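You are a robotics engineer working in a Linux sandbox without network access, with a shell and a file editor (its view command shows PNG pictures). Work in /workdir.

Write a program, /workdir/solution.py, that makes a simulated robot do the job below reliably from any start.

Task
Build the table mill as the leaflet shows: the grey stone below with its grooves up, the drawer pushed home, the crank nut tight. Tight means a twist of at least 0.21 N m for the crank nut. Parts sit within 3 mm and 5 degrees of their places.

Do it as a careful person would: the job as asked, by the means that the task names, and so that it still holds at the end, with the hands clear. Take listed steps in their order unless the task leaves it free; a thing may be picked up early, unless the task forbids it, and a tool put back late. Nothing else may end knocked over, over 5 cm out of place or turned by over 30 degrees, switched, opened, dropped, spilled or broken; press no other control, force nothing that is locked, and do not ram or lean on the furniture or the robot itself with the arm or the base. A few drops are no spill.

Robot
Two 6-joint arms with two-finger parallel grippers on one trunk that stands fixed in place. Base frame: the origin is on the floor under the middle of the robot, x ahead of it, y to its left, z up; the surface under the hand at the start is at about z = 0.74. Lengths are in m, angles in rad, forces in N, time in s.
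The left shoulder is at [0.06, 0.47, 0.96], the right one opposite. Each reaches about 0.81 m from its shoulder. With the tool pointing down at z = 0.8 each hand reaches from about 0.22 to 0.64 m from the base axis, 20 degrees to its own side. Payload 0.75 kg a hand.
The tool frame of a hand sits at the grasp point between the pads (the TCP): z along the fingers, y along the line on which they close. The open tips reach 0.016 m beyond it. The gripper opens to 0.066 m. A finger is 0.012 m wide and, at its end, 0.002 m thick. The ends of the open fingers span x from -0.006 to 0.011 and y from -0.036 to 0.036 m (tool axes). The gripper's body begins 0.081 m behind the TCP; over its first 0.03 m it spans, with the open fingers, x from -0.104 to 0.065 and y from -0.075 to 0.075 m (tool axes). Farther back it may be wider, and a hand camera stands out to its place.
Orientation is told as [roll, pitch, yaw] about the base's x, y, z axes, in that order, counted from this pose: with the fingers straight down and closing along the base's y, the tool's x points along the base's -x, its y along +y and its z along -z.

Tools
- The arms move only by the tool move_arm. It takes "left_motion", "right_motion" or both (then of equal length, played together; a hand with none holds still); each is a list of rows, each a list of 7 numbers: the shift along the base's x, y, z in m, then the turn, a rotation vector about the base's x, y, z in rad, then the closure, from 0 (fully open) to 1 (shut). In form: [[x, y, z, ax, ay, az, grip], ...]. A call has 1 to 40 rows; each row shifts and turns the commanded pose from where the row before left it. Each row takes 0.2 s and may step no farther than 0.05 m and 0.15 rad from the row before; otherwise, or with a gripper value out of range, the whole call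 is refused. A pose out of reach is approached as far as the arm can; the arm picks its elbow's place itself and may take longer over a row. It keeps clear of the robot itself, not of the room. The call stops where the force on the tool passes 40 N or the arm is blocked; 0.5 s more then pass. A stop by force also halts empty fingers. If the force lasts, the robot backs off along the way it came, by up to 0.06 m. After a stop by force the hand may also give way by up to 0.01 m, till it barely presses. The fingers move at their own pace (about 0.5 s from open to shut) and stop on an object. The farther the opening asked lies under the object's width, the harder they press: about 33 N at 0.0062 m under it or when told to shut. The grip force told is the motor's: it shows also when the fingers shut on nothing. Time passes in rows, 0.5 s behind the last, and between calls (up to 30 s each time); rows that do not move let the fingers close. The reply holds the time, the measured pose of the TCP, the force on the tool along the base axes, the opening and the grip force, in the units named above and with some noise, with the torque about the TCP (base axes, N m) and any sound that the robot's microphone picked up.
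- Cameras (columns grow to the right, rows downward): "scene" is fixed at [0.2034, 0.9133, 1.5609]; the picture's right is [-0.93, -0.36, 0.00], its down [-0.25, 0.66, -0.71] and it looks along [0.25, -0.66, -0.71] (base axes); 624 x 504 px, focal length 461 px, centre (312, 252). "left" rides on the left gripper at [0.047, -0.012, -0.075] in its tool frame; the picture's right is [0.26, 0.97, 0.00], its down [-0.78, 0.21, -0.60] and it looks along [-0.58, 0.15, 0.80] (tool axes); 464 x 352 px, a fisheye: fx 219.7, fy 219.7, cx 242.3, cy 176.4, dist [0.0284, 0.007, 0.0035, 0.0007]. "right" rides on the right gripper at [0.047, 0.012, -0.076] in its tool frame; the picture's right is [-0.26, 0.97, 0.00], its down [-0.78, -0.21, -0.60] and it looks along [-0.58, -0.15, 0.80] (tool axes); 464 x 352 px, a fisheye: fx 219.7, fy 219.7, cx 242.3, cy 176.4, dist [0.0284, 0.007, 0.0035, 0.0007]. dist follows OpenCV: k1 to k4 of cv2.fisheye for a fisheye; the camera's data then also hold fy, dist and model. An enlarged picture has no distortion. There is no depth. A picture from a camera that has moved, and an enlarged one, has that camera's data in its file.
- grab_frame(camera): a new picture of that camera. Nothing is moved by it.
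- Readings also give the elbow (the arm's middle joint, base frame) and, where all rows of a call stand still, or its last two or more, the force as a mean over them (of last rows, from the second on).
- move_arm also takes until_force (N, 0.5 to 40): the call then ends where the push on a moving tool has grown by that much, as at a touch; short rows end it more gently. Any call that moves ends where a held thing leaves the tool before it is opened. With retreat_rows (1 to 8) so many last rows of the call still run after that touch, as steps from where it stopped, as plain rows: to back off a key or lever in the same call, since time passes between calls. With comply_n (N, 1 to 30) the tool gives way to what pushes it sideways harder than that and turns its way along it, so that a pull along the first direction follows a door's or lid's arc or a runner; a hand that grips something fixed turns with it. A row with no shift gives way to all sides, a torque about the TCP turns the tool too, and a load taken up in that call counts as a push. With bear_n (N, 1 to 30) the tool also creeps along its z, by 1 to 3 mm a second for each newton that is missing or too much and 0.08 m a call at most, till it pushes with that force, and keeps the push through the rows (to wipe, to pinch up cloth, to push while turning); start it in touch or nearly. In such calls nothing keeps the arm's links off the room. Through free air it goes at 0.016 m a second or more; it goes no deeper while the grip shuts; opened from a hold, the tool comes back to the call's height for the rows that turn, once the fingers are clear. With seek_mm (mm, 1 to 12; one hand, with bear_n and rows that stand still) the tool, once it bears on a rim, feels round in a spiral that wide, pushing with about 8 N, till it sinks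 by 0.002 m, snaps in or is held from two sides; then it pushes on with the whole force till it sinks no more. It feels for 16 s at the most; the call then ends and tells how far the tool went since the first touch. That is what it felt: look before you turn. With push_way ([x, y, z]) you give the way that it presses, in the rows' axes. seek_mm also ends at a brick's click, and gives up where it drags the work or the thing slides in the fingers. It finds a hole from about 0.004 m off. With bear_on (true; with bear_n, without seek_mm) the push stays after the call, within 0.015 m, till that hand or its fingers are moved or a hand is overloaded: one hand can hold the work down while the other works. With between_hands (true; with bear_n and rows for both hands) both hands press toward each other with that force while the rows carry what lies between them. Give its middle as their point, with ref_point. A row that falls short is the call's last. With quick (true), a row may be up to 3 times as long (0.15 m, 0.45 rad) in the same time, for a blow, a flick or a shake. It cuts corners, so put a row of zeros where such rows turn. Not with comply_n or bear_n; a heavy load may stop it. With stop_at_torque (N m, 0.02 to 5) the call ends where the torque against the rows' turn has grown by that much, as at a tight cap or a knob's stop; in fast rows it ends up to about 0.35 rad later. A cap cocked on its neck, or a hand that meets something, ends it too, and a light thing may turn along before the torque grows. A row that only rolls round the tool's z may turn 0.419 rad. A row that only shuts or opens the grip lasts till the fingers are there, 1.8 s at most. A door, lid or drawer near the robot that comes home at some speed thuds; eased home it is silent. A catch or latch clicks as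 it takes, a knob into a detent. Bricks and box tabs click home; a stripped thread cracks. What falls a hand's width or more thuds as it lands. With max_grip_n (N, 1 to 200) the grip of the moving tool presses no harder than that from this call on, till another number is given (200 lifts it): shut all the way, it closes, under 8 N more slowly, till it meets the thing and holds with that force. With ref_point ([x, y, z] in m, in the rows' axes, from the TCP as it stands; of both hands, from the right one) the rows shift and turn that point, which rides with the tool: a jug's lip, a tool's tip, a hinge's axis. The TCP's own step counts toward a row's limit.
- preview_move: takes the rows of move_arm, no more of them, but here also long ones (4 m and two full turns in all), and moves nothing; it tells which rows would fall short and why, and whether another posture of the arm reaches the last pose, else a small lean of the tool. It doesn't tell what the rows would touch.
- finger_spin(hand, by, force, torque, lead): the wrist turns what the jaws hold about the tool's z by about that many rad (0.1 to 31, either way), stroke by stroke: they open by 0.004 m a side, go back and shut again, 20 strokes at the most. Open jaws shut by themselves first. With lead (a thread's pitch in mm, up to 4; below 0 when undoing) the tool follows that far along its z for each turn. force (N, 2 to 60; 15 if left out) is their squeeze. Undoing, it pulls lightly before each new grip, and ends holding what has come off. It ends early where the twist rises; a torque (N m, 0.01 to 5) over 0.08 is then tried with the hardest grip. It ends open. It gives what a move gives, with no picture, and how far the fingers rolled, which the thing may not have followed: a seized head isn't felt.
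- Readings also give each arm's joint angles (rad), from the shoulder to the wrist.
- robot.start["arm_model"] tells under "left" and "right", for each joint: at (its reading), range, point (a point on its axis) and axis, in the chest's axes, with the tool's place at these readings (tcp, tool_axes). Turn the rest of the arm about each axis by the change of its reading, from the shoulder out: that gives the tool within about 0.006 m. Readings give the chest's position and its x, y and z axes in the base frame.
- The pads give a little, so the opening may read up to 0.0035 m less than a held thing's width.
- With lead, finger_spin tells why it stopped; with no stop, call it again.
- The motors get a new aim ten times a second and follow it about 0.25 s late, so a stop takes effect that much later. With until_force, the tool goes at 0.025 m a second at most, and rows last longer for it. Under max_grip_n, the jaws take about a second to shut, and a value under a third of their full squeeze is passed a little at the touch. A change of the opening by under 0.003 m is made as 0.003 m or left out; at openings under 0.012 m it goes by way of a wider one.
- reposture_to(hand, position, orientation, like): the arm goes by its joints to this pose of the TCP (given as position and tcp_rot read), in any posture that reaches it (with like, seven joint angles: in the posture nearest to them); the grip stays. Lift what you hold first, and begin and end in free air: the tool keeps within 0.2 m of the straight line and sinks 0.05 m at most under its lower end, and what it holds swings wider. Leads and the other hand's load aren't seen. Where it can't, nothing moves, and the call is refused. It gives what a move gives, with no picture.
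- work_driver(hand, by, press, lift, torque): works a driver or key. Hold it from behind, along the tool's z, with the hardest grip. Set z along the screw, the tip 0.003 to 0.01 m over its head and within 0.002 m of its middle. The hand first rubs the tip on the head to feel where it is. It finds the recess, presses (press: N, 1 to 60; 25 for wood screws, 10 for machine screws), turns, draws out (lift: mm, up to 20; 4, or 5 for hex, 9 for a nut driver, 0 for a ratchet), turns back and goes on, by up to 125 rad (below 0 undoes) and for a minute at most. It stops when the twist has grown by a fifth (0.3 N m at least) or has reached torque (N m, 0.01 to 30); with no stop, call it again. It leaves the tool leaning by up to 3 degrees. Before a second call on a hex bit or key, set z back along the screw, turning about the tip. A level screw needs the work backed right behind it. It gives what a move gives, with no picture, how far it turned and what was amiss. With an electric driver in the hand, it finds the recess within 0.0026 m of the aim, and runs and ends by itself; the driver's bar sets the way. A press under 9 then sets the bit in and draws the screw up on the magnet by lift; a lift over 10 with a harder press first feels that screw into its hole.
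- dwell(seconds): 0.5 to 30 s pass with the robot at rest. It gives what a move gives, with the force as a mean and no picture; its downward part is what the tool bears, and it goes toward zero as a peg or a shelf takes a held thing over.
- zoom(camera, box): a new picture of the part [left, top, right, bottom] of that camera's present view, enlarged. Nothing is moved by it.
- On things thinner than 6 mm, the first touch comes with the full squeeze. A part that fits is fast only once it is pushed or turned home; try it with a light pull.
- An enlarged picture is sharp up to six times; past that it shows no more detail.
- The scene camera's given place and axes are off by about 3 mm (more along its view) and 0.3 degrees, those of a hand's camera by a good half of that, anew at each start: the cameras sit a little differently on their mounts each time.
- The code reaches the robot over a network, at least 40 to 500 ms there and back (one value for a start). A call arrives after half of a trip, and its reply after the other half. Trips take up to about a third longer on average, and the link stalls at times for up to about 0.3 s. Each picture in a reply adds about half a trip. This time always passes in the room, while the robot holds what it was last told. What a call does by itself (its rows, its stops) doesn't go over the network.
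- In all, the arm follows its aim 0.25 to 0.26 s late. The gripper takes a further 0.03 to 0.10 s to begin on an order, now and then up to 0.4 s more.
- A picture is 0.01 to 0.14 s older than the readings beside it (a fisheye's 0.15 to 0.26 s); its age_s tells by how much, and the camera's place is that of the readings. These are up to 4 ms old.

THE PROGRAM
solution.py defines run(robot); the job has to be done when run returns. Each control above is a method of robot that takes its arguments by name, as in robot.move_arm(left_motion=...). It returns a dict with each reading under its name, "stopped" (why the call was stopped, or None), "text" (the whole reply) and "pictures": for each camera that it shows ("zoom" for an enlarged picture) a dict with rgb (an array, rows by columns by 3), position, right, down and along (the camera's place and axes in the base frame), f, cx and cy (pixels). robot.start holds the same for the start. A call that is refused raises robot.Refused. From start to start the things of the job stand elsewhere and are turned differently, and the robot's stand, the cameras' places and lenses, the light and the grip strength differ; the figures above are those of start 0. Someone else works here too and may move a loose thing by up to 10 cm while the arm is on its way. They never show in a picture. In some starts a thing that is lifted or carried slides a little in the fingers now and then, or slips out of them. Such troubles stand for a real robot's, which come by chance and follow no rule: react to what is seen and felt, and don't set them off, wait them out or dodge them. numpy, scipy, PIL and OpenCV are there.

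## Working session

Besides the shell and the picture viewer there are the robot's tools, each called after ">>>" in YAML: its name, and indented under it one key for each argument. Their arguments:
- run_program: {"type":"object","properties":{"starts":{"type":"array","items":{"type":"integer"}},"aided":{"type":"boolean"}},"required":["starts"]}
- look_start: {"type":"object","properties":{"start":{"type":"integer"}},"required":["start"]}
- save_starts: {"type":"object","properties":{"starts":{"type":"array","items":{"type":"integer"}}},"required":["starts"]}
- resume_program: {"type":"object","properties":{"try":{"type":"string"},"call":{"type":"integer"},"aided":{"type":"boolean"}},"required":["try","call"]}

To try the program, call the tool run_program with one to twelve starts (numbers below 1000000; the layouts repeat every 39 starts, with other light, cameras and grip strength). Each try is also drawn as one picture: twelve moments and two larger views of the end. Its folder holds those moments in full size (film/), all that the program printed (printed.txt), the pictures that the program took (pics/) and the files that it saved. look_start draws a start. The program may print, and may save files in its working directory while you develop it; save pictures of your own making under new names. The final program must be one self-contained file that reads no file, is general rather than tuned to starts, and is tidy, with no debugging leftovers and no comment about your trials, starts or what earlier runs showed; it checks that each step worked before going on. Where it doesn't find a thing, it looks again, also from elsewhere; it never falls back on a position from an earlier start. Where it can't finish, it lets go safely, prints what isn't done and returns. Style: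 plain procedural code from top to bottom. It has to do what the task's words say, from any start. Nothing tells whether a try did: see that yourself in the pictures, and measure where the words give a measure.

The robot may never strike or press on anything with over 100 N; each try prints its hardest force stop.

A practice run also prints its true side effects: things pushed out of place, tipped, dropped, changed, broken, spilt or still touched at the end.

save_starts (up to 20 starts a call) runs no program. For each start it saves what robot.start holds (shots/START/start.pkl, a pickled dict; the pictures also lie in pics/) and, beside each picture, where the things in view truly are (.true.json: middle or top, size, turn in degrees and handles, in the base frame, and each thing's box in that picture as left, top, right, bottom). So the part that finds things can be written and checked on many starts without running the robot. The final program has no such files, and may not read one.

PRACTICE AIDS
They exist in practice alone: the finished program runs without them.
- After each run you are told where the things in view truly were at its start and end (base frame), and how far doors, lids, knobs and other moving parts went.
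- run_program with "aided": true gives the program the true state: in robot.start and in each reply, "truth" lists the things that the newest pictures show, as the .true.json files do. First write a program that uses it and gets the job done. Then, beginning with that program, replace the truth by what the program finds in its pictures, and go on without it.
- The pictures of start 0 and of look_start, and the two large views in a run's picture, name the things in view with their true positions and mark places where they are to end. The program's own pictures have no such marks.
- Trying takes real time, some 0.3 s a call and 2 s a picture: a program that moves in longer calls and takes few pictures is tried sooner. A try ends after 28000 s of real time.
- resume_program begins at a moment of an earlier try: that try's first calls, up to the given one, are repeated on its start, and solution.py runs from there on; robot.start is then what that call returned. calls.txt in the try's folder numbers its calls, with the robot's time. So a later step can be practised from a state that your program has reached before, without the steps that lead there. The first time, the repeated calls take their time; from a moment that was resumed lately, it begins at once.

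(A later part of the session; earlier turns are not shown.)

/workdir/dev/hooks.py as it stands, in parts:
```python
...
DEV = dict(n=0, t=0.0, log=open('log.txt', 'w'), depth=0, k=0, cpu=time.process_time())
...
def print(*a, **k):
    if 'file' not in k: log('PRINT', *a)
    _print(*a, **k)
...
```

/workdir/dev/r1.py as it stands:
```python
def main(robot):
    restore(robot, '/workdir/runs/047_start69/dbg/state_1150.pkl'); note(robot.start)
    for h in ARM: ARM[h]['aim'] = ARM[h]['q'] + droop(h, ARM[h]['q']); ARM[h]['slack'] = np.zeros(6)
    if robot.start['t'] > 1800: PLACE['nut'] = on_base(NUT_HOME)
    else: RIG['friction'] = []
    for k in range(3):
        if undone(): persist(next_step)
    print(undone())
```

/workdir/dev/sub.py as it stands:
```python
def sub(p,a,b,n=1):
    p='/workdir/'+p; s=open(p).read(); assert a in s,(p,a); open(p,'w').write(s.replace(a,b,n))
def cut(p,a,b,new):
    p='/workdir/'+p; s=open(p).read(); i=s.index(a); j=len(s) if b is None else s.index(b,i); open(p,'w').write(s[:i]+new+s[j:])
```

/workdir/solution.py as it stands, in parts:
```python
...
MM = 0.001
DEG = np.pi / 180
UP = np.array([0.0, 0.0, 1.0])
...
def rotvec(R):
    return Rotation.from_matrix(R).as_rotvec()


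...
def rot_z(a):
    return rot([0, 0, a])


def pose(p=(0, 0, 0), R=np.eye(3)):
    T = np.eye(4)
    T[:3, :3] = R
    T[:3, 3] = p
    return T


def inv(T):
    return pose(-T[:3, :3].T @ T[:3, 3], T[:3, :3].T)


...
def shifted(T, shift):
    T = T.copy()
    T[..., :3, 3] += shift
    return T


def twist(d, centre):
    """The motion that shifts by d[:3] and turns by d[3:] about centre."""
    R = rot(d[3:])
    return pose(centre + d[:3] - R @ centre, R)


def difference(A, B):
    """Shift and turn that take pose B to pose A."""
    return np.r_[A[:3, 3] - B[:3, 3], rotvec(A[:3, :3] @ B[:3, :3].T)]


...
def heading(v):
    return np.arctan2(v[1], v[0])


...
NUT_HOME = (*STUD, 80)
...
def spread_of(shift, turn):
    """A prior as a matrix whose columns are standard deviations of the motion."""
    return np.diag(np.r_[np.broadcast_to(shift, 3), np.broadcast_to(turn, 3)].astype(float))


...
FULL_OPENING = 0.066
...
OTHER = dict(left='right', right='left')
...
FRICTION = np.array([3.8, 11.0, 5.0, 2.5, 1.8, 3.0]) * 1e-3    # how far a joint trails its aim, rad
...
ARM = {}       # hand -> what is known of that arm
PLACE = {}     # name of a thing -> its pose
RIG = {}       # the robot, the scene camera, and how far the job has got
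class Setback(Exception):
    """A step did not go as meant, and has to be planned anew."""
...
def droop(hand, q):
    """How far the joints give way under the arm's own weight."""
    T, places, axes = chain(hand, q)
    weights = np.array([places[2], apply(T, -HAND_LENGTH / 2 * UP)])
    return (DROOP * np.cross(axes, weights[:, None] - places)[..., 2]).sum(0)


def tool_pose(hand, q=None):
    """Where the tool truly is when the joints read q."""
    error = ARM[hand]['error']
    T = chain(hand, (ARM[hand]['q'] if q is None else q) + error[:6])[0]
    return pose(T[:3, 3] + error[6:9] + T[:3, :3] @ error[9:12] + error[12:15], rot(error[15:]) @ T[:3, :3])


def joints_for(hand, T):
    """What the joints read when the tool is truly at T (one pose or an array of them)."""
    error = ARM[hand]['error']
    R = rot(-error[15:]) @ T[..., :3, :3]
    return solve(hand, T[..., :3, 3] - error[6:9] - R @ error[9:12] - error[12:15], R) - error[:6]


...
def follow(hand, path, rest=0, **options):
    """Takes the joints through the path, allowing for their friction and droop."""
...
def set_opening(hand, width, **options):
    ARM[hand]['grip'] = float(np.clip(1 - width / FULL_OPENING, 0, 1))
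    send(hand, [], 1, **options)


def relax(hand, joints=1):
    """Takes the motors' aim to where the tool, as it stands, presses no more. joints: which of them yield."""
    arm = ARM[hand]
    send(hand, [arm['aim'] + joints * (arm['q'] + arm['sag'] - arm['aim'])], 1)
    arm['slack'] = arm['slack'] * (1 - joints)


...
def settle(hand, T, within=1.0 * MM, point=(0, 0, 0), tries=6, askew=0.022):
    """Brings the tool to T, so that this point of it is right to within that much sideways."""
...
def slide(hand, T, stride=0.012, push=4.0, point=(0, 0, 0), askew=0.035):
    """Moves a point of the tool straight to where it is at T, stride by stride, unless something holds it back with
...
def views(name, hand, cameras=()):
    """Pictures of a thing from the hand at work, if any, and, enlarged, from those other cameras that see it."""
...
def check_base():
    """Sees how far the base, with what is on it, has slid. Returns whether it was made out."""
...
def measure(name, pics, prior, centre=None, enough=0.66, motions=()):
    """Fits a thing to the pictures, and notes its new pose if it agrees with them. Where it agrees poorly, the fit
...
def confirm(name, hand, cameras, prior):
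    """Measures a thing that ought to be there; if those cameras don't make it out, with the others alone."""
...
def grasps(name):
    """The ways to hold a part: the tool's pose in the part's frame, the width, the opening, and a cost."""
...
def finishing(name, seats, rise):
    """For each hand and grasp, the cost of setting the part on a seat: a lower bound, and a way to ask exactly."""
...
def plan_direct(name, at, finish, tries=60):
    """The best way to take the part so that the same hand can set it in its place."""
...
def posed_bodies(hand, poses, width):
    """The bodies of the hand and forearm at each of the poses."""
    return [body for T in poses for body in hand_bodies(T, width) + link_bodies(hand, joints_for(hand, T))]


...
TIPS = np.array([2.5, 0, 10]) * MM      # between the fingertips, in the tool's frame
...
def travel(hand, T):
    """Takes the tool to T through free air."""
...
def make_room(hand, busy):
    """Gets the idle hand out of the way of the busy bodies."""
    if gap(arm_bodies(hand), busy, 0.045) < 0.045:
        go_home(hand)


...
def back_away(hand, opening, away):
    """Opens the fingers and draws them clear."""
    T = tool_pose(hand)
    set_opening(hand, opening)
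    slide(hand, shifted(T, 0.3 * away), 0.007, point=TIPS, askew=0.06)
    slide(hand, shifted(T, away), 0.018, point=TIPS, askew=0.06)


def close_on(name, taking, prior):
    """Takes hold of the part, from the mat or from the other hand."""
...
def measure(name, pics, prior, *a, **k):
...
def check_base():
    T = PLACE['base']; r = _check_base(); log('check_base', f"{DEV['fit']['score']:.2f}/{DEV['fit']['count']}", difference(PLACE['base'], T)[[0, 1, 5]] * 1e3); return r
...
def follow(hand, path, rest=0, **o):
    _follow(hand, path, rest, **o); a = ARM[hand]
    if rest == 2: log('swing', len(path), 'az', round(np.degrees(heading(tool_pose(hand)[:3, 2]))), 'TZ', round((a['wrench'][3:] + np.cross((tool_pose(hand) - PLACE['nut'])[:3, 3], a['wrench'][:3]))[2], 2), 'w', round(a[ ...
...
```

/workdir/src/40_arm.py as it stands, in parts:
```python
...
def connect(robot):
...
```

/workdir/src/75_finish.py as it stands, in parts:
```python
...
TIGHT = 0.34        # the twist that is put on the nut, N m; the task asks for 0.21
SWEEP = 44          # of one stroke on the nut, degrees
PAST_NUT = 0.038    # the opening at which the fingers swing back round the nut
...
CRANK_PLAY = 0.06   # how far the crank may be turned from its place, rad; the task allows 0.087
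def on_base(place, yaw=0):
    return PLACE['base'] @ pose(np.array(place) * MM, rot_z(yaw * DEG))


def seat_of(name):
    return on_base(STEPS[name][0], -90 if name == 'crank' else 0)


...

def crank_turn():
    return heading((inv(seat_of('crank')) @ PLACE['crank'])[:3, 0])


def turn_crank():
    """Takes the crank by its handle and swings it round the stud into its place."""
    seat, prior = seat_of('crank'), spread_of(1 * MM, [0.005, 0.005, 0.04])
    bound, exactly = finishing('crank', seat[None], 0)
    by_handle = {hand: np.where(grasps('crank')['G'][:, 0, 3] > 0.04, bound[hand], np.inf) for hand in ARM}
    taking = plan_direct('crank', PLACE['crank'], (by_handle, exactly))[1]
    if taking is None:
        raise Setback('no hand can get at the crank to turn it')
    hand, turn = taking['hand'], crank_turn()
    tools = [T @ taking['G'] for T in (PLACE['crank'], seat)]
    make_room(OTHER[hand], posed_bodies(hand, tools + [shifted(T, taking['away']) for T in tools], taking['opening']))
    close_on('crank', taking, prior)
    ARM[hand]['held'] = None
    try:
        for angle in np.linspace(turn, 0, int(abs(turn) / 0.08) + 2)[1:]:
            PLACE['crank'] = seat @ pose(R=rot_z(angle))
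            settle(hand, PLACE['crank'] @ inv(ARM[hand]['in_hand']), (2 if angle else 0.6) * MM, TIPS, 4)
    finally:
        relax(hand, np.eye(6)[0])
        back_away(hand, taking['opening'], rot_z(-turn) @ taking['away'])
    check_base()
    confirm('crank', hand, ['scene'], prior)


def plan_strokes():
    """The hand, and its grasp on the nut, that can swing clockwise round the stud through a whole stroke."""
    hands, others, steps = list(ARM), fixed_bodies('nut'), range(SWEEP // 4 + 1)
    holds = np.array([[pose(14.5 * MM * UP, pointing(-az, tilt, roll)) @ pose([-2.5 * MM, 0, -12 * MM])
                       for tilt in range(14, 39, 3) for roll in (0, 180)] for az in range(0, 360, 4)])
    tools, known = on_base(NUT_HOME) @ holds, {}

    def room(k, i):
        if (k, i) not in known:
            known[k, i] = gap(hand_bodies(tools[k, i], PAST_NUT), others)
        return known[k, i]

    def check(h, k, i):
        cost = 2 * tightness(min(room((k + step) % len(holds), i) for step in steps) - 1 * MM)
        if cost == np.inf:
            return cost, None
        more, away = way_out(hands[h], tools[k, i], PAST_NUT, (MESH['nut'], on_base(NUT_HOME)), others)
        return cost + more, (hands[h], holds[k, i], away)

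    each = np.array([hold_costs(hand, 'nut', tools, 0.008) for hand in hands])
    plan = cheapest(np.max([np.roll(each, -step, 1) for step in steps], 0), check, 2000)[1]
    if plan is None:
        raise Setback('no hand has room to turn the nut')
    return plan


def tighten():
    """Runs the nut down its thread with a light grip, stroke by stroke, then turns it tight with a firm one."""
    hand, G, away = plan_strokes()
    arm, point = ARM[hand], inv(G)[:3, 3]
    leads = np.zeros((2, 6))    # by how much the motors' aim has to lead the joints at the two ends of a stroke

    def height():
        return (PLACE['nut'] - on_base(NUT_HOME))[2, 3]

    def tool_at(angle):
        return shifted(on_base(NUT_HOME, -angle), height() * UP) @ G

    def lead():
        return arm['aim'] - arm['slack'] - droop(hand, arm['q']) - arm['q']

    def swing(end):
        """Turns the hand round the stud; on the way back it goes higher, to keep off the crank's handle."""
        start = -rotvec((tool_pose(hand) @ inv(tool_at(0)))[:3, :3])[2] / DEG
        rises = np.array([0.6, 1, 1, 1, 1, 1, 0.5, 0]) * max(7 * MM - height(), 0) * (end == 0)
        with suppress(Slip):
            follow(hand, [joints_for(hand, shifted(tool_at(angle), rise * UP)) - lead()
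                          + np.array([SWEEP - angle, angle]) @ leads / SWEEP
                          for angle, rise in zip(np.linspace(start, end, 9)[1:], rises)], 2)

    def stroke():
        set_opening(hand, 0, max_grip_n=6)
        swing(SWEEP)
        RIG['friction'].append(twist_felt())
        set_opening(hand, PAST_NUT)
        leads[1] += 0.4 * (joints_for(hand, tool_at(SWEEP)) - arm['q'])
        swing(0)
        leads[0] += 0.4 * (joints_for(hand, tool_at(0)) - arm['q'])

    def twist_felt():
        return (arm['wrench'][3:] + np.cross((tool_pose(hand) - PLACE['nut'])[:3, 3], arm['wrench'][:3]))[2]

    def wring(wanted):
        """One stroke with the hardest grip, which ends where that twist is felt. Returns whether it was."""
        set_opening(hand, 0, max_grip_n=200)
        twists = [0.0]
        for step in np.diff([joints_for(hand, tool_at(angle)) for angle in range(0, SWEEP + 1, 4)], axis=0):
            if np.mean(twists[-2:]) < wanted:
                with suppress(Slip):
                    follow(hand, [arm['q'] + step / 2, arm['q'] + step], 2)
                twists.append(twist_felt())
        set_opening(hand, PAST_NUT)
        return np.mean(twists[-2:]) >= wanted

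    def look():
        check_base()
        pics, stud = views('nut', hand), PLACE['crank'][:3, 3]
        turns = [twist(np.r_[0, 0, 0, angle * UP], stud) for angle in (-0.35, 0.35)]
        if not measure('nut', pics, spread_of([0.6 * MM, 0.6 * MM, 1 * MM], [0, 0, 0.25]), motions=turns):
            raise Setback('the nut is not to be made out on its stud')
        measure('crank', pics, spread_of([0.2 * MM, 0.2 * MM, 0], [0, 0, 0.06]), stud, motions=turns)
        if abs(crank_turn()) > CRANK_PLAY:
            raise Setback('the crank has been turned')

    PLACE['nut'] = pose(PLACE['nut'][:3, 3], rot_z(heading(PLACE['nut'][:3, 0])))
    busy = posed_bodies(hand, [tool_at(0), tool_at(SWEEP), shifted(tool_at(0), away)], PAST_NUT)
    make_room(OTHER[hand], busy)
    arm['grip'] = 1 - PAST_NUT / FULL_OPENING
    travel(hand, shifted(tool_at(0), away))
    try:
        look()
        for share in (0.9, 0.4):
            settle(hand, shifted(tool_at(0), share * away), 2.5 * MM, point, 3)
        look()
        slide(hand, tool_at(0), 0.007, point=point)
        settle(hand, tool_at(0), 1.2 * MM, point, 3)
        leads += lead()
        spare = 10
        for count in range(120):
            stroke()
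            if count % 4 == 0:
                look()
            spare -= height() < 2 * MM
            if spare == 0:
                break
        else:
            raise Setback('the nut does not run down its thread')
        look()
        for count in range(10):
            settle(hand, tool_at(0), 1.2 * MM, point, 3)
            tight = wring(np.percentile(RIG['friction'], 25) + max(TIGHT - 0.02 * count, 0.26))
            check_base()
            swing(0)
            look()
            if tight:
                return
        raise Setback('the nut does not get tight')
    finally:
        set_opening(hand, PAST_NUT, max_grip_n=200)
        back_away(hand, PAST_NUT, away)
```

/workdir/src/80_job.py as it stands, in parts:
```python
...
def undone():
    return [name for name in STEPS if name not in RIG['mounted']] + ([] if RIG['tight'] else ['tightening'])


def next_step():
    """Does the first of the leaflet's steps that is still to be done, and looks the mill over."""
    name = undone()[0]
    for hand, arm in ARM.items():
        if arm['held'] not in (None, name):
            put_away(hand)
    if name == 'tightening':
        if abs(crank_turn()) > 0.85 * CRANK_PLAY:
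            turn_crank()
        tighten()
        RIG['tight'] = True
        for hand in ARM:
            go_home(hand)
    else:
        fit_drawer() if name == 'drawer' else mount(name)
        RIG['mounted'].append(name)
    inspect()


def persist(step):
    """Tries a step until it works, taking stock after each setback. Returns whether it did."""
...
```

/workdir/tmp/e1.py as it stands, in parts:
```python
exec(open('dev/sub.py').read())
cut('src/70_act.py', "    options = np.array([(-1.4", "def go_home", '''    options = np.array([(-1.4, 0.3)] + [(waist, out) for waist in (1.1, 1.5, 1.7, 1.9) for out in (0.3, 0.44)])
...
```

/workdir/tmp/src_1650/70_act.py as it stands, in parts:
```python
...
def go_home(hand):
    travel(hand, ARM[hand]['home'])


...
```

```bash
cd /workdir; cat > tmp/ed.py <<'E'
exec(open('dev/sub.py').read())
P='src/75_finish.py'
cut(P,'def crank_turn():','def plan_strokes():','''def crank_turn():
    return heading((inv(seat_of('crank')) @ PLACE['crank'])[:3, 0])


def crank_is_off():
    return abs(crank_turn()) > CRANK_PLAY


def turn_crank():
    """Takes the crank by its handle and swings it round the stud into its place, unless the base turns with it."""
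    base, prior = PLACE['base'], spread_of(1 * MM, [0.005, 0.005, 0.04])
    bound, exactly = finishing('crank', seat_of('crank')[None], 0)
    by_handle = {hand: np.where(grasps('crank')['G'][:, 0, 3] > 0.04, bound[hand], np.inf) for hand in ARM}
    taking = plan_direct('crank', PLACE['crank'], (by_handle, exactly))[1]
    if taking is None:
        raise Setback('no hand can get at the crank to turn it')
    hand, turn = taking['hand'], crank_turn()
    tools = [T @ taking['G'] for T in (PLACE['crank'], seat_of('crank'))]
    make_room(OTHER[hand], posed_bodies(hand, tools + [shifted(T, taking['away']) for T in tools], taking['opening']))
    close_on('crank', taking, prior)
    ARM[hand]['held'] = None
    try:
        for angle in np.linspace(turn, 0, int(abs(turn) / 0.08) + 2)[1:]:
            PLACE['crank'] = seat_of('crank') @ pose(R=rot_z(angle))
            settle(hand, PLACE['crank'] @ inv(ARM[hand]['in_hand']), (2 if angle else 0.6) * MM, TIPS, 4)
            check_base()
            if abs(difference(PLACE['base'], base)[5]) > 0.015:
                raise Setback('the crank is stuck')
    finally:
        relax(hand, np.eye(6)[0])
        back_away(hand, taking['opening'], rot_z(crank_turn() - turn) @ taking['away'])
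    confirm('crank', hand, ['scene'], prior)


''')
cut(P,'def tighten():',None,'''def tighten():
    """Runs the nut down its thread with a light grip, stroke by stroke, then turns it tight with a firm one.
    Returns whether it did: if the crank is seen to be turned from its place, the nut is left loose instead."""
    hand, G, away = plan_strokes()
    arm, point = ARM[hand], inv(G)[:3, 3]
    leads = np.zeros((2, 6))    # by how much the motors' aim has to lead the joints at the two ends of a stroke

    def height():
        return (PLACE['nut'] - on_base(NUT_HOME))[2, 3]

    def tool_at(angle):
        return shifted(on_base(NUT_HOME, -angle), height() * UP) @ G

    def lead():
        return arm['aim'] - arm['slack'] - droop(hand, arm['q']) - arm['q']

    def swing(end):
        """Turns the hand round the stud. Open, it goes higher on the way, to keep off the crank's handle."""
        start = -rotvec((tool_pose(hand) @ inv(tool_at(0)))[:3, :3])[2] / DEG
        rises = np.array([0.6, 1, 1, 1, 1, 1, 0.5, 0]) * max(7 * MM - height(), 0) * (arm['grip'] < 1)
        with suppress(Slip):
            follow(hand, [joints_for(hand, shifted(tool_at(angle), rise * UP)) - lead()
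                          + np.array([SWEEP - angle, angle]) @ leads / SWEEP
                          for angle, rise in zip(np.linspace(start, end, 9)[1:], rises)], 2)

    def twist_felt():
        return (arm['wrench'][3:] + np.cross((tool_pose(hand) - PLACE['nut'])[:3, 3], arm['wrench'][:3]))[2]

    def look():
        check_base()
        pics, stud = views('nut', hand), PLACE['crank'][:3, 3]
        turns = [twist(np.r_[0, 0, 0, angle * UP], stud) for angle in (-0.35, 0.35)]
        if not measure('nut', pics, spread_of([0.6 * MM, 0.6 * MM, 1 * MM], [0, 0, 0.25]), motions=turns):
            raise Setback('the nut is not to be made out on its stud')
        measure('crank', pics, spread_of([0.2 * MM, 0.2 * MM, 0], [0, 0, 0.06]), stud, motions=turns)

    def run_down():
        spare = 10
        for count in range(120):
            set_opening(hand, 0, max_grip_n=6)
            swing(SWEEP)
            RIG['friction'].append(twist_felt())
            set_opening(hand, PAST_NUT)
            leads[1] += 0.4 * (joints_for(hand, tool_at(SWEEP)) - arm['q'])
            swing(0)
            leads[0] += 0.4 * (joints_for(hand, tool_at(0)) - arm['q'])
            spare -= height() < 2 * MM
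            if count % 4 == 0 or spare == 0:
                look()
            if spare == 0 or crank_is_off():
                return
        raise Setback('the nut does not run down its thread')

    def wring(wanted):
        """One stroke with the hardest grip, which ends where that twist is felt. Returns whether it was."""
        set_opening(hand, 0, max_grip_n=200)
        twists = [0.0]
        for step in np.diff([joints_for(hand, tool_at(angle)) for angle in range(0, SWEEP + 1, 4)], axis=0):
            if np.mean(twists[-2:]) < wanted:
                with suppress(Slip):
                    follow(hand, [arm['q'] + step / 2, arm['q'] + step], 2)
                twists.append(twist_felt())
        set_opening(hand, PAST_NUT)
        return np.mean(twists[-2:]) >= wanted

    def turn_tight():
        for count in range(10):
            settle(hand, tool_at(0), 1.2 * MM, point, 3)
            tight = wring(np.percentile(RIG['friction'], 25) + max(TIGHT - 0.02 * count, 0.26))
            check_base()
            swing(0)
            look()
            if tight or crank_is_off():
                return
        raise Setback('the nut does not get tight')

    def loosen():
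        for _ in range(3):
            swing(SWEEP)
            set_opening(hand, 0, max_grip_n=200)
            swing(0)
            set_opening(hand, PAST_NUT)
            look()

    PLACE['nut'] = pose(PLACE['nut'][:3, 3], rot_z(heading(PLACE['nut'][:3, 0])))
    busy = posed_bodies(hand, [tool_at(0), tool_at(SWEEP), shifted(tool_at(0), away)], PAST_NUT)
    make_room(OTHER[hand], busy)
    arm['grip'] = 1 - PAST_NUT / FULL_OPENING
    travel(hand, shifted(tool_at(0), away))
    try:
        look()
        for share in (0.9, 0.4):
            settle(hand, shifted(tool_at(0), share * away), 2.5 * MM, point, 3)
        look()
        slide(hand, tool_at(0), 0.007, point=point)
        settle(hand, tool_at(0), 1.2 * MM, point, 3)
        leads += lead()
        for stage in (run_down, turn_tight):
            if not crank_is_off():
                stage()
        tight = not crank_is_off()
        if not tight and height() < 2 * MM:
            loosen()
        return tight
    finally:
        set_opening(hand, PAST_NUT, max_grip_n=200)
        back_away(hand, PAST_NUT, away)
''')
P='src/80_job.py'
sub(P,'''        if abs(crank_turn()) > 0.85 * CRANK_PLAY:
            turn_crank()
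        tighten()
        RIG['tight'] = True
''','''        RIG['tight'] = tighten()
        if not RIG['tight']:
            turn_crank()
''')
E
python3 tmp/ed.py; sed -i 's/for k in range(3):/for k in range(3):/; s/if undone(): persist(next_step)/if undone() and not persist(next_step): break/' dev/r1.py; cat dev/r1.py; ./build.sh dev/r1.py; python3 -c "import ast;ast.parse(open('solution.py').read())"
```

```text
def main(robot):
    restore(robot, '/workdir/runs/047_start69/dbg/state_1150.pkl'); note(robot.start)
    for h in ARM: ARM[h]['aim'] = ARM[h]['q'] + droop(h, ARM[h]['q']); ARM[h]['slack'] = np.zeros(6)
    if robot.start['t'] > 1800: PLACE['nut'] = on_base(NUT_HOME)
    else: RIG['friction'] = []
    for k in range(3):
        if undone() and not persist(next_step): break
    print(undone())
```

>>> resume_program:
  try: "047_start69"
  call: 1400

```text
start 69: the program ran to its end; ended at 2113 s after 153 calls; force stops 0; side effects: none; picture: runs/049_start69/film.png
truly, at the start (base frame, m): flour drawer middle [0.295, -0.069, 0.768], turned 92.0 degrees; bed stone middle [0.542, 0.34, 0.764], turned -15.0 degrees; mill spindle middle [0.35, 0.52, 0.784], turned -90.0 degrees; iron rynd middle [0.316, 0.33, 0.759], turned 56.0 degrees; runner stone middle [0.415, 0.335, 0.767], turned -90.0 degrees; stone case middle [0.557, 0.55, 0.789], turned -178.0 degrees; brass damsel middle [0.485, 0.429, 0.779], turned 36.0 degrees; turned leg middle [0.35, -0.165, 0.817], turned -90.0 degrees; turned leg middle [0.35, -0.215, 0.817], turned -90.0 degrees; turned leg middle [0.35, -0.265, 0.817], turned -90.0 degrees; turned leg middle [0.35, -0.315, 0.817], turned -90.0 degrees; hopper frame middle [0.575, -0.299, 0.758],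 turned 165.0 degrees; mill hopper middle [0.565, -0.105, 0.788], turned -90.0 degrees; hopper lid middle [0.455, -0.075, 0.767], turned -90.0 degrees; crank handle middle [0.295, 0.224, 0.775], turned -106.0 degrees; crank nut middle [0.36, 0.025, 0.761], turned -90.0 degrees
truly, at the end (base frame, m): flour drawer middle [0.467, 0.153, 0.776], turned -90.0 degrees; runner stone middle [0.525, 0.153, 0.853], turned 164.0 degrees; stone case middle [0.524, 0.155, 0.849], turned 179.0 degrees; brass damsel middle [0.525, 0.154, 0.877], turned -71.0 degrees; turned leg middle [0.593, 0.222, 0.862], turned -91.0 degrees; turned leg middle [0.458, 0.223, 0.862], turned 29.0 degrees; turned leg middle [0.457, 0.087, 0.862], turned 29.0 degrees; hopper frame middle [0.525, 0.155, 0.918], turned -91.0 degrees; mill hopper middle [0.524, 0.155, 0.946], turned 0.0 degrees; hopper lid middle [0.525, 0.154, 0.99], turned -90.0 degrees; crank handle middle [0.525, 0.005, 0.841], turned -91.0 degrees; crank nut middle [0.525, 0.014, 0.841], turned -136.0 degrees
[]
```

```bash
cd /workdir; grep -v "calibrate\|set_opening\|measure" runs/049_start69/log.txt | cut -c1-130
```

```text
[1150 0 0] > tighten
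[1150 0 1]  plan_strokes (0) right tilt 32 az 68 camz -0.53
[1151 1886 2]  travel (1) right [0.7 2.2 -4.6 -1.6 1.1 -1.5]
[1152 1886 2]  check_base 0.66/700 [0.1 -0.3 -1.1]
[1153 1886 2]  OFF nut [0.3 -0.2 -7.4 0 0] yaw -13.9 free
[1153 1886 3]  OFF crank [0.2 -0.6 0.2 -1.2 -3] yaw 30.5 free
[1154 1889 3]  settle (1) right [-0.1 -0.5 -1.9 -5.3 8.5 0.6]
[1155 1890 3]  settle (1) right [1.5 -0.1 2.8 -3.8 6.1 5.4]
[1156 1890 3]  check_base 0.66/700 [0 0 0.2]
[1157 1890 3]  OFF nut [0.1 -0.3 -7.1 0 0] yaw -15.8 free
[1157 1890 3]  OFF crank [0.2 -0.5 0.2 -1.2 -3] yaw 30.5 free
[1159 1894 4]  slide (2) right left -0.8 [0 0.3 1 -0.8 5 -3.6] [-13 -9.6 1]
[1159 1894 4]  settle (0) right [0 0.3 1 -0.8 5 -3.6]
[1160 1896 4]  swing 8 az 24 TZ 0.1 w 38.4 g 0.1 [-4.1 -1.2 25.9] [-9.4 -11.2 0.8]
[1162 1900 4]  swing 8 az 68 TZ -0.18 w 25.3 g 32.9 [-1.6 -0.7 25.3] [-7.4 -3.8 -2.3]
[1164 1901 4]  check_base 0.67/700 [0 0 0.1]
[1165 1901 4]  OFF nut [0.1 -0.3 -7.2 0 0] yaw 6.5 free
[1165 1901 4]  OFF crank [0.1 -0.6 0.2 -1.2 -3] yaw 30.8 free
[1166 1904 4]  swing 8 az 24 TZ 0.14 w 38.2 g 0.0 [-4.5 -1.4 25.7] [-9.7 -12 0.4]
[1168 1908 4]  swing 8 az 67 TZ -0.11 w 25.3 g 32.8 [-2.1 -1 25.3] [-9.7 -6.6 -0.7]
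[1170 1909 5]  check_base 0.67/700 [0 0 -0.2]
[1171 1909 5]  OFF nut [0.1 -0.3 -6.9 0 0] yaw 11.0 free
[1171 1909 6]  OFF crank [0.1 -0.6 0.2 -1.2 -3] yaw 30.9 free
[1172 1913 6]  swing 8 az 24 TZ 0.07 w 38.2 g 0.1 [-4.5 -1.4 25.4] [-9.5 -11.7 0.5]
[1174 1916 6]  swing 8 az 68 TZ -0.03 w 25.1 g 33.1 [-2.5 -3.8 24.9] [-9.8 -7.8 1.7]
[1176 1917 6]  check_base 0.68/700 [0 0 0]
[1177 1917 6]  OFF nut [0 -0.3 -6.8 0 0] yaw 12.5 free
[1177 1917 7]  OFF crank [0.5 -0.5 0.2 -1.3 -2.9] yaw 27.4 free
[1183 1924 7]  slide (4) right left -2.1 [0 -1.7 -2.6 15.1 -22.4 3.7] [-0.6 0.7 -3.4]
[1185 1927 7]  slide (2) right left -0.8 [-0.5 0.1 -0.9 11 -17.7 6.5] [13.8 11.7 -1.7]
[1185 1927 7] > turn_crank
[1186 1932 8]  travel (1) right [0.1 -0.2 -3.8 -9.6 3.2 -0.1]
[1188 1932 9]  OFF crank [0.7 -0.3 0.2 -1.8 -6.8] yaw 26.8 free
[1189 1935 9]  settle (1) right [0.6 -0.8 -0.5 -5.8 -4.7 -12.2]
[1191 1938 9]  slide (2) right left -0.1 [0.4 0.1 0.2 1.5 -11.5 -12.7] [-8.4 -7.4 0.8]
[1192 1938 9]  OFF crank [0.9 -0.3 0.2 0.6 -6.3] yaw 27.0 free
[1192 1938 9]  settle (0) right [1.2 1.1 -1.5 2.6 -9.1 -10.9]
[1195 1941 10]  slide (3) right left 0.3 [-0.4 -0.9 -0.6 1.6 -6.5 -13] [-8.5 -8.5 0.6]
[1195 1941 10]  settle (0) right [-0.4 -0.9 -0.6 1.6 -6.5 -13]
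[1197 1943 10]  settle (1) right [-1.2 -1 -0.2 -1.9 2.8 -2.3]
[1198 1943 10]  check_base 0.67/700 [0 0 0.3]
[1199 1945 10]  settle (1) right [-0.4 0.7 -0.1 -4.9 -0.7 3.2]
[1200 1945 10]  check_base 0.67/700 [0 0 0]
[1201 1946 10]  settle (1) right [1.1 0.5 -0.8 2.4 0.7 0.1]
[1202 1946 10]  check_base 0.67/700 [0 0 -0.2]
[1203 1947 10]  settle (1) right [0.3 0.4 -0.6 -2.6 1.7 -2.4]
[1204 1947 10]  check_base 0.67/700 [0 0 0.2]
[1205 1948 10]  settle (1) right [-0.4 0 -0.9 4.9 -2.7 0]
[1206 1948 10]  check_base 0.67/700 [0 0 0]
[1207 1950 10]  settle (1) right [-0.3 0.1 -0.4 -3.8 1.4 1]
[1208 1950 11]  check_base 0.67/700 [0 0 -0.1]
[1209 1951 11]  relax (1) right [-4.4 -4.6 3.8]
[1213 1956 11]  slide (3) right left 3.8 [0.4 1 4.1 22.6 -13.5 15.5] [4 4.7 -3.7]
[1215 1959 11]  slide (2) right left -0.4 [-0.3 0.2 -0.5 26.4 -13 18.4] [1 0.1 -4.4]
[1217 1959 12]  OFF crank [0.5 -0.8 0.3 -3 -5.1] yaw -1.2 free
[1218 1962 12] travel (1) left [0.6 -0.2 -1.3 -3.1 3.3 1.7]
[1219 1968 12] travel (1) right [-0.3 -0.7 -4.2 -6 -1 0.9]
[1220 1968 13] > tighten
[1220 1968 14]  plan_strokes (0) right tilt 32 az 68 camz -0.53
[1221 1975 14]  travel (1) right [0.8 -0.4 -1.6 3 0.6 -1.6]
[1222 1975 14]  check_base 0.67/700 [0 0 0.1]
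[1223 1975 14]  OFF nut [-0.1 -0.3 -6.6 0 0] yaw 9.2 free
[1223 1975 15]  OFF crank [0.5 -0.9 0.3 -3 -5.1] yaw -1.3 free
[1224 1977 15]  settle (1) right [0.1 -0.4 -0.5 3.9 1.7 -0.1]
[1225 1979 15]  settle (1) right [0.3 0.3 0.8 4 0.8 4.7]
[1226 1979 15]  check_base 0.67/700 [0 0 0]
[1227 1979 15]  OFF nut [-0.3 -0.5 -6.4 0 0] yaw 9.2 free
[1227 1979 16]  OFF crank [0.5 -0.9 0.3 -3 -5.1] yaw -1.3 free
[1230 1983 16]  slide (3) right left 0.3 [-0.2 0.4 -0.2 4.8 -1.3 0.2] [-11.3 -9.8 1.3]
[1230 1983 16]  settle (0) right [-0.2 0.4 -0.2 4.8 -1.3 0.2]
[1232 1988 16]  swing 8 az 26 TZ 0.16 w 25.8 g 6.8 [-2.7 -1 27.4] [-6 -8.9 -0.1]
[1234 1992 16]  swing 8 az 68 TZ -0.03 w 37.8 g 0.1 [-2.5 -2.3 26.9] [-9.9 -8 0.7]
[1235 1992 16]  check_base 0.67/700 [0 0 -0.2]
[1236 1992 16]  OFF nut [-0.1 -0.6 -6.6 0 0] yaw 26.8 free
[1236 1992 17]  OFF crank [0.5 -0.9 0.3 -3 -5.1] yaw -1.2 free
[1238 1997 17]  swing 8 az 25 TZ 0.13 w 29.0 g 3.8 [-3.1 -0.6 27.6] [-7.9 -10.4 0.4]
[1240 2001 17]  swing 8 az 68 TZ -0.12 w 37.9 g 0.1 [-2.3 -3 25.9] [-12.1 -10 0.9]
[1242 2006 17]  swing 8 az 24 TZ 0.14 w 29.0 g 4.4 [-4.6 -1.2 25.4] [-9.6 -12.5 1.1]
[1244 2010 17]  swing 8 az 67 TZ -0.12 w 38.1 g 0.2 [-1.2 -3.5 25.2] [-12.4 -9.5 0.7]
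[1246 2015 17]  swing 8 az 24 TZ 0.19 w 29.8 g 6.1 [-4.7 -1.1 25.1] [-10.2 -12.4 0.7]
[1248 2020 17]  swing 8 az 68 TZ -0.11 w 37.8 g 0.2 [-2.1 -2.2 26.4] [-12.5 -9.6 0.6]
[1250 2025 17]  swing 8 az 25 TZ 0.23 w 29.8 g 6.0 [-5 -1.5 22.6] [-10.2 -12.5 0]
[1252 2029 17]  swing 8 az 68 TZ -0.12 w 37.8 g 0.0 [-1 -3.5 26.4] [-12.1 -9.2 0.8]
[1253 2029 17]  check_base 0.68/700 [0 0 0.2]
[1254 2029 18]  OFF nut [-0.1 -0.6 -6.9 0 0] yaw -3.1 free
[1254 2029 19]  OFF crank [0.5 -0.9 0.3 -3 -5.1] yaw -1.2 free
[1258 2038 19]  swing 8 az 68 TZ -0.12 w 38.6 g 0.1 [1.2 1.8 45.1] [-12.6 -9.9 0.3]
[1260 2044 19]  swing 8 az 16 TZ 0.17 w 0.0 g 13.2 [-0.4 5.8 53.7] [-10 -12.6 0.3]
[1262 2048 19]  swing 8 az 68 TZ -0.1 w 38.1 g 0.1 [2 -2 38] [-10.7 -8.7 0.5]
[1264 2054 19]  swing 8 az 19 TZ 0.13 w 0.0 g 19.3 [-1.7 2.3 41.8] [-9.8 -12.4 0.9]
[1266 2058 19]  swing 8 az 68 TZ -0.12 w 38.1 g 0.0 [-0.3 -2.4 32.2] [-12.4 -9.5 0.6]
[1270 2067 19]  swing 8 az 70 TZ -0.08 w 38.1 g 0.2 [-1.1 -1.1 30.5] [-12.5 -10 0.7]
[1271 2067 19]  check_base 0.66/700 [0 0 -0.3]
[1272 2067 20]  OFF nut [-0.2 -0.4 -6.9 0 0] yaw -2.7 free
[1272 2067 20]  OFF crank [0.5 -1 0.3 -3 -5.1] yaw -1.2 free
[1274 2074 20]  swing 8 az 25 TZ -0.07 w 24.0 g 2.0 [3.3 0.3 37.1] [-2.1 -4.1 2.1]
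[1276 2077 20]  swing 8 az 69 TZ -0.11 w 38.1 g 0.0 [-0.5 -2.9 28.7] [-12.2 -9.5 0.8]
[1277 2077 20]  check_base 0.69/700 [0 0 0.4]
[1278 2077 21]  OFF nut [-0.1 -0.6 -6.9 0 0] yaw -3.9 free
[1278 2077 22]  OFF crank [0.5 -1 0.3 -3 -5.1] yaw -1.2 free
[1280 2081 22]  settle (2) right [-0.7 -0.5 -0.9 -8.1 -7.5 1.8]
[1282 2083 22]  swing 2 az 65 TZ 0.03 w 27.0 g 32.8 [-1.6 -1.9 26.4] [11.5 9.2 0.5]
[1283 2084 22]  swing 2 az 61 TZ -0.13 w 26.1 g 32.5 [-1.6 -1.9 26.5] [12.1 10.1 0]
[1284 2086 22]  swing 2 az 57 TZ 0.04 w 25.3 g 33.5 [-1.8 -1.5 26.2] [13 10.8 -0.3]
[1285 2087 22]  swing 2 az 52 TZ 0.36 w 25.1 g 33.3 [-2.3 -1.9 26.4] [13.2 11.1 -1.5]
[1286 2088 22]  swing 2 az 48 TZ 0.32 w 25.1 g 33.2 [-2.5 -1.7 26.5] [11.9 10.3 -2.2]
[1287 2090 22]  swing 2 az 44 TZ 0.44 w 25.3 g 33.2 [-2.4 -1.5 26.4] [14 12 -1.3]
[1288 2091 22]  swing 2 az 40 TZ 0.57 w 25.3 g 33.0 [-3.3 -1.5 26.5] [-3.2 -5.5 0]
[1290 2093 22]  check_base 0.68/700 [0 -0.5 -2.2]
[1291 2096 22]  swing 8 az 68 TZ -0.11 w 38.2 g 0.1 [-1.7 -3 27.5] [-12.2 -9.7 0.8]
[1292 2096 22]  check_base 0.66/700 [0.1 -0.1 0.1]
[1293 2096 23]  OFF nut [0 -0.8 -6.9 0 0] yaw -12.3 free
[1293 2096 23]  OFF crank [0.5 -1 0.3 -3 -5.1] yaw -1.2 free
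[1298 2102 23]  slide (3) right left -0.2 [0.2 0.2 -0.2 9.6 -12 -4.2] [13.3 11.2 -2.2]
[1300 2105 23]  slide (2) right left 0.7 [-0.8 0.1 0.7 19.9 -22.8 2.7] [1.3 1.4 -5]
[1301 2106 23] travel (1) left [1 3.1 4.4 -11.4 -2.9 0]
[1302 2112 23] travel (1) right [-1.4 -0.6 -4.9 -6.1 -4.7 4.3]
[1303 2112 24] PRINT []
[1303 2112 24] END MB 171
```

```bash
cd /workdir; cat > tmp/ed.py <<'E'
exec(open('dev/sub.py').read())
P='src/75_finish.py'
cut(P,'    def swing(end):','    def twist_felt():','''    def shares(angle):
        return np.array([SWEEP - angle, angle]) / SWEEP

    def learn(angle):
        """Takes over a part of what the joints' friction can explain, and all the rest: a stop resets the aim."""
        change = lead() - shares(angle) @ leads
        play = np.clip(change, -1.5 * FRICTION, 1.5 * FRICTION)
        leads[:] += change - play + 0.4 * np.outer(shares(angle), play)

    def swing(end):
        """Turns the hand round the stud. Open, it goes higher on the way, to keep off the crank's handle."""
        start, free = -rotvec((tool_pose(hand) @ inv(tool_at(0)))[:3, :3])[2] / DEG, arm['grip'] < 1
        rises = np.array([0.6, 1, 1, 1, 1, 1, 0.5, 0]) * max(7 * MM - height(), 0) * free
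        if free:
            learn(start)
        with suppress(Slip):
            follow(hand, [joints_for(hand, shifted(tool_at(angle), rise * UP)) + shares(angle) @ leads - lead()
                          for angle, rise in zip(np.linspace(start, end, 9)[1:], rises)], 2)
        if free:
            learn(end)

''')
sub(P,"            leads[1] += 0.4 * (joints_for(hand, tool_at(SWEEP)) - arm['q'])\n","")
sub(P,"            leads[0] += 0.4 * (joints_for(hand, tool_at(0)) - arm['q'])\n","")
E
python3 tmp/ed.py; ./build.sh dev/r1.py; python3 -c "import ast;ast.parse(open('solution.py').read())"
```

```text
(no output)
```

>>> resume_program:
  try: "047_start69"
  call: 1400

```text
start 69: the program ran to its end; ended at 2114 s after 164 calls; force stops 0; side effects: none; picture: runs/050_start69/film.png
truly, at the start (base frame, m): flour drawer middle [0.295, -0.069, 0.768], turned 92.0 degrees; bed stone middle [0.542, 0.34, 0.764], turned -15.0 degrees; mill spindle middle [0.35, 0.52, 0.784], turned -90.0 degrees; iron rynd middle [0.316, 0.33, 0.759], turned 56.0 degrees; runner stone middle [0.415, 0.335, 0.767], turned -90.0 degrees; stone case middle [0.557, 0.55, 0.789], turned -178.0 degrees; brass damsel middle [0.485, 0.429, 0.779], turned 36.0 degrees; turned leg middle [0.35, -0.165, 0.817], turned -90.0 degrees; turned leg middle [0.35, -0.215, 0.817], turned -90.0 degrees; turned leg middle [0.35, -0.265, 0.817], turned -90.0 degrees; turned leg middle [0.35, -0.315, 0.817], turned -90.0 degrees; hopper frame middle [0.575, -0.299, 0.758], turned 165.0 degrees; mill hopper middle [0.565, -0.105, 0.788], turned -90.0 degrees; hopper lid middle [0.455, -0.075, 0.767], turned -90.0 degrees; crank handle middle [0.295, 0.224, 0.775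], turned -106.0 degrees; crank nut middle [0.36, 0.025, 0.761], turned -90.0 degrees
truly, at the end (base frame, m): flour drawer middle [0.467, 0.153, 0.776], turned -90.0 degrees; runner stone middle [0.524, 0.153, 0.853], turned 164.0 degrees; stone case middle [0.524, 0.155, 0.849], turned 179.0 degrees; brass damsel middle [0.524, 0.154, 0.877], turned -71.0 degrees; turned leg middle [0.593, 0.222, 0.862], turned -91.0 degrees; turned leg middle [0.458, 0.223, 0.862], turned 29.0 degrees; turned leg middle [0.457, 0.087, 0.862], turned 29.0 degrees; hopper frame middle [0.525, 0.155, 0.918], turned -91.0 degrees; mill hopper middle [0.524, 0.155, 0.946], turned -1.0 degrees; hopper lid middle [0.525, 0.154, 0.99], turned -91.0 degrees; crank handle middle [0.524, 0.005, 0.841], turned -91.0 degrees; crank nut middle [0.524, 0.014, 0.841], turned -136.0 degrees
[]
```

```bash
cd /workdir; grep "swing\|REPLY\|^.\{12,18\}> " runs/050_start69/log.txt | cut -c1-120
```

```text
[1163 1899 4]  swing 8 az 24 TZ 0.13 w 38.4 g 0.1 [-5.3 0.1 26.1] [-9.6 -11.4 0.6]
[1165 1903 4]  swing 8 az 68 TZ -0.1 w 25.3 g 32.9 [-1.5 -0.4 25.6] [-7.5 -4.8 -1.9]
[1169 1907 5]  swing 8 az 24 TZ 0.12 w 38.2 g 0.1 [-3.3 -0.4 26.5] [-9.4 -12 0.6]
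[1171 1911 5]  swing 8 az 68 TZ -0.13 w 25.3 g 33.0 [-2 -1 26.2] [-8.4 -5.4 -1.4]
[1175 1916 6]  swing 8 az 24 TZ 0.13 w 38.2 g 0.1 [-5.2 -0.6 25.9] [-9.6 -12.3 0.3]
[1177 1919 6]  swing 8 az 68 TZ -0.16 w 25.1 g 32.7 [-2.4 -2.7 26.1] [-13.9 -11.4 1.9]
[1187 1929 7] > turn_crank
[1228 1975 14] > tighten
[1241 1996 16]  swing 8 az 24 TZ 0.16 w 25.6 g 8.4 [-4.1 -1.2 25.6] [-8.2 -10.3 1.7]
[1243 2000 16]  swing 8 az 68 TZ -0.1 w 37.6 g 0.2 [-3.8 -2.9 22.6] [-12.3 -9.4 0.7]
[1247 2005 17]  swing 8 az 24 TZ 0.17 w 26.9 g 3.4 [-5.9 -1.9 22] [-9.1 -12 -0.2]
[1249 2009 17]  swing 8 az 68 TZ 0.0 w 37.8 g 0.1 [-2 -3.1 26.2] [-10.6 -8.9 1.1]
[1251 2014 17]  swing 8 az 24 TZ 0.13 w 29.4 g 5.0 [-4.2 -1 26.1] [-9.6 -11.8 0.4]
[1253 2018 17]  swing 8 az 68 TZ -0.13 w 38.4 g 0.1 [-1.8 -2.5 26.3] [-12.3 -9.6 0.4]
[1255 2022 17]  swing 8 az 24 TZ 0.16 w 29.8 g 6.2 [-3.8 -0.8 25.6] [-10.3 -12.9 0.5]
[1257 2026 18]  swing 8 az 68 TZ -0.11 w 37.8 g 0.1 [-2.3 -3.6 26.3] [-12.1 -9.7 0.7]
[1259 2031 18]  swing 8 az 24 TZ 0.19 w 29.8 g 6.2 [-4.2 -1 25.7] [-10.5 -13.3 0.1]
[1261 2035 18]  swing 8 az 68 TZ -0.1 w 37.8 g 0.0 [0.1 -2 28.5] [-12.1 -9.6 0.5]
[1265 2041 19]  swing 8 az 25 TZ 0.16 w 29.8 g 6.9 [-3.5 -0.8 25.8] [-11 -13.2 0.2]
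[1267 2046 19]  swing 8 az 68 TZ -0.14 w 37.8 g 0.0 [-1.2 -2.6 29.1] [-12.1 -9.8 0.2]
[1269 2050 19]  REPLY stopped in row 5 (right hand): the held thing left the tool; the commanded pose is now the measure
[1271 2053 19]  swing 8 az 70 TZ -0.07 w 37.9 g 0.1 [-1.9 -1.5 33.8] [-12.2 -9.6 0.3]
[1273 2057 19]  swing 8 az 24 TZ 0.2 w 29.1 g 7.6 [-0.3 1.1 32.8] [-6.2 -8.3 0.3]
[1275 2061 19]  swing 8 az 70 TZ -0.05 w 38.1 g 0.2 [-4.1 -3.4 27.8] [-12.3 -9.7 0.4]
[1277 2066 19]  swing 8 az 23 TZ 0.19 w 29.8 g 6.1 [-2.5 0.1 27.2] [-10.4 -12.6 0]
[1279 2070 19]  swing 8 az 70 TZ -0.07 w 37.8 g 0.1 [-3.5 -0.7 28.3] [-12.5 -9.7 0.3]
[1283 2075 20]  REPLY stopped in row 5 (right hand): the held thing left the tool; the commanded pose is now the measure
[1285 2078 20]  swing 8 az 69 TZ -0.07 w 37.6 g 0.1 [-5 -3.6 26.2] [-12.1 -9.5 0.5]
[1292 2084 21]  swing 2 az 64 TZ -0.17 w 26.9 g 32.7 [-3 -4.6 19.2] [12.6 10.8 0.2]
[1293 2086 21]  swing 2 az 60 TZ -0.1 w 25.9 g 32.9 [-3.7 -4.9 19.2] [10.4 9.4 0]
[1294 2087 21]  swing 2 az 55 TZ -0.03 w 25.3 g 33.2 [-3.9 -4.7 19.4] [9.8 8.4 0]
[1295 2088 21]  swing 2 az 51 TZ 0.39 w 25.3 g 33.5 [-4.3 -4.3 19.3] [10.2 8.3 0]
[1296 2090 21]  swing 2 az 47 TZ 0.38 w 25.3 g 33.1 [-4.7 -4.1 19.4] [9.6 7.9 0.3]
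[1297 2091 21]  swing 2 az 43 TZ 0.41 w 25.3 g 33.0 [-4.7 -3.7 19.5] [7.3 5.6 -0.3]
[1298 2093 21]  swing 2 az 39 TZ 0.46 w 25.6 g 33.3 [-5.2 -3.4 19.7] [-3.5 -4.8 -0.1]
[1299 2094 21]  swing 2 az 34 TZ 0.53 w 26.1 g 33.0 [-6.1 -3.5 20] [-9.5 -11.6 -0.4]
[1302 2098 21]  swing 8 az 69 TZ -0.06 w 38.1 g 0.1 [-2.4 -1.7 27.8] [-7.6 -6 1.3]
```

```bash
cd /workdir; awk '{n=substr($1,2)+0; if (n>=1282 && n<=1293) print}' runs/050_start69/log.txt | cut -c1-150; tail -26 runs/050_start69/joints.txt | head -12 | awk '{printf "%s ",$1; for(i=3;i<=8;i++) printf "%.3f ",$i; printf "| "; for(i=9;i<=14;i++) printf "%.3f ",$i-$(i-6); printf "| "; for(i=15;i<=20;i++) printf "%.3f ",$i; print ""}'; grep -h "settle" runs/047*/log.txt | grep -c . ; for r in runs/04[67]*; do grep -B3 "swing 2" $r/log.txt | grep "settle" | cut -c1-100 | head -1; done
```

```text
[1282 2073 20]  set_opening (1) right 0.0 -> 28.6
[1283 2075 20]  REPLY stopped in row 5 (right hand): the held thing left the tool; the commanded pose is now the measured one ['stopped in row 5 (righ
[1284 2076 20]  set_opening (1) right 38.0 -> 37.6
[1285 2078 20]  swing 8 az 69 TZ -0.07 w 37.6 g 0.1 [-5 -3.6 26.2] [-12.1 -9.5 0.5]
[1286 2078 20]  check_base 0.66/700 [0.1 -0.1 -0.3]
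[1287 2078 20]  calibrate right True score 0.59/700 [0.1 0.1 0.1 -1.4 -0.3 -0.5] r [0.1 0 0.1 -1.5 -0.4 -0.4]
[1287 2078 21]  measure nut True score 0.60 r:0.60/141 moved [-0.1 0 -0.1 0 0 19.9]
[1287 2078 21]  OFF nut [-0.3 -0.5 -7 0 0] yaw -2.5 free
[1287 2078 21]  measure crank True score 0.50 r:0.50/298 moved [0 0 0 0 0 -0.9]
[1287 2078 21]  OFF crank [0.6 -0.9 0.2 -3.6 -6] yaw -0.8 free
[1290 2082 21]  settle (3) right [0.1 1.8 6.4 6.1 -2.2 -3.8]
[1291 2083 21]  set_opening (1) right 0.0 -> 27.8
[1292 2084 21]  swing 2 az 64 TZ -0.17 w 26.9 g 32.7 [-3 -4.6 19.2] [12.6 10.8 0.2]
[1293 2086 21]  swing 2 az 60 TZ -0.1 w 25.9 g 32.9 [-3.7 -4.9 19.2] [10.4 9.4 0]
right 0.789 0.912 0.893 0.004 0.800 -0.005 | 0.000 0.000 0.000 0.000 0.000 0.000 | 0.000 0.000 0.000 0.000 0.000 0.000 
right 0.790 0.913 0.893 0.001 0.795 0.002 | -0.001 -0.000 0.001 0.004 0.005 -0.007 | 0.000 0.000 0.000 0.000 0.000 0.000 
right 0.705 0.962 0.787 0.368 0.959 -0.661 | -0.000 0.005 0.006 -0.009 -0.014 -0.005 | -0.004 0.011 -0.005 0.003 0.002 -0.003 
right 0.703 0.987 0.744 0.368 0.978 -0.660 | -0.001 -0.000 0.013 -0.012 -0.017 -0.003 | -0.004 0.011 -0.005 0.003 0.002 -0.003 
right 0.701 0.988 0.732 0.368 0.991 -0.660 | -0.002 -0.006 0.019 -0.013 -0.020 -0.003 | -0.004 0.011 -0.005 0.001 0.002 0.003 
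right 0.703 0.970 0.795 0.360 0.934 -0.671 | 0.007 -0.029 0.022 -0.017 -0.018 -0.000 | 0.004 -0.011 0.005 -0.003 -0.002 -0.003 
right 0.705 0.966 0.803 0.363 0.928 -0.673 | 0.005 -0.026 0.015 -0.019 -0.012 0.002 | 0.004 -0.011 0.005 -0.003 -0.002 -0.003 
right 0.717 0.945 0.847 0.321 0.881 -0.579 | 0.006 -0.021 0.005 -0.022 -0.003 0.008 | 0.004 -0.011 0.005 -0.003 -0.002 0.003 
right 0.731 0.930 0.874 0.265 0.852 -0.477 | 0.005 -0.020 0.004 -0.017 -0.006 0.008 | 0.004 -0.011 0.005 -0.003 -0.002 0.003 
right 0.745 0.923 0.887 0.202 0.834 -0.365 | 0.004 -0.022 0.010 -0.009 -0.012 0.003 | 0.004 -0.011 0.005 -0.003 -0.002 0.003 
right 0.759 0.911 0.912 0.142 0.803 -0.262 | 0.003 -0.018 -0.002 -0.008 0.003 0.012 | 0.004 -0.011 0.005 -0.003 -0.002 0.003 
right 0.773 0.911 0.911 0.079 0.804 -0.154 | 0.003 -0.021 0.006 -0.008 -0.006 0.018 | 0.004 -0.011 0.005 -0.003 -0.002 0.003 
1887
[1330 2144 263]  settle (0) right [-0.6 0.5 -2.3 6.2 1.7 -5.2]
[1613 2053 329]  settle (1) right [-1.1 -0.1 0 1.8 0.5 -6.2]
[1543 2288 297]  settle (2) right [1.1 0.3 0.5 4.8 -3.2 0.4]
[1478 1889 274]  settle (2) right [-0.3 0 -0.1 12.2 8.2 -4.8]
[1570 2472 355]  settle (1) right [-0.1 1 -0.2 5.2 0.2 3.4]
[1491 2479 342]  settle (1) right [0.1 -0.3 -0.8 4.1 -6.3 -2.9]
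[1635 2224 343]  settle (1) right [-0.4 -0.6 -1.3 4.2 0.1 5.2]
[1436 1882 275]  settle (0) right [-0.7 0.7 1.1 -3.8 1.9 7.6]
[1408 1988 314]  settle (2) right [0.8 0.4 1.5 6.7 0.6 -7]
[1552 2296 324]  settle (0) right [-0.5 -0.1 1.5 12.1 0.4 1.2]
[1373 1916 309]  settle (0) right [0 1 0.4 6 0 -2]
[1372 1967 294]  settle (2) right [-0.8 0.7 0.6 14.2 2.8 -7]
[1413 1935 348]  settle (2) right [0.3 -0.6 -0.8 2.2 0.3 -8]
[1375 1841 291]  settle (3) right [1.1 -0.7 1.1 1.4 1.1 -6.2]
[1441 2086 291]  settle (3) right [0.6 1.1 1.3 3.1 -3.7 7]
[1465 2216 315]  settle (3) right [-0.4 -1.1 0.3 -2.4 3.3 6.2]
[1537 2494 301]  settle (1) right [0.8 -0.1 0 5.5 -8.3 -6]
[1332 2373 281]  settle (3) right [-0.7 -1.2 -2.2 -0.1 -9.4 -2.3]
[1448 1941 300]  settle (0) right [0.4 -0.4 1.8 -1.1 -0.9 -5.8]
```

```bash
cd /workdir; sed -i 's/            settle(hand, tool_at(0), 1.2 \* MM, point, 3)\n            tight/X/' src/75_finish.py; python3 - <<'E'
exec(open('dev/sub.py').read())
sub('src/75_finish.py','''            settle(hand, tool_at(0), 1.2 * MM, point, 3)
            tight = wring''','''            settle(hand, tool_at(0), 2.2 * MM, point)
            tight = wring''')
E
cat > dev/r1.py <<'E'

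_plan_push = plan_push
def plan_push():
    DEV['k'] += 1
    return None if DEV['k'] == 1 else _plan_push()
def main(robot):
    connect(robot); persist(survey); persist(next_step); print(undone())
    for h in ARM: go_home(h)
E
./build.sh dev/r1.py
```

```text
(no output)
```

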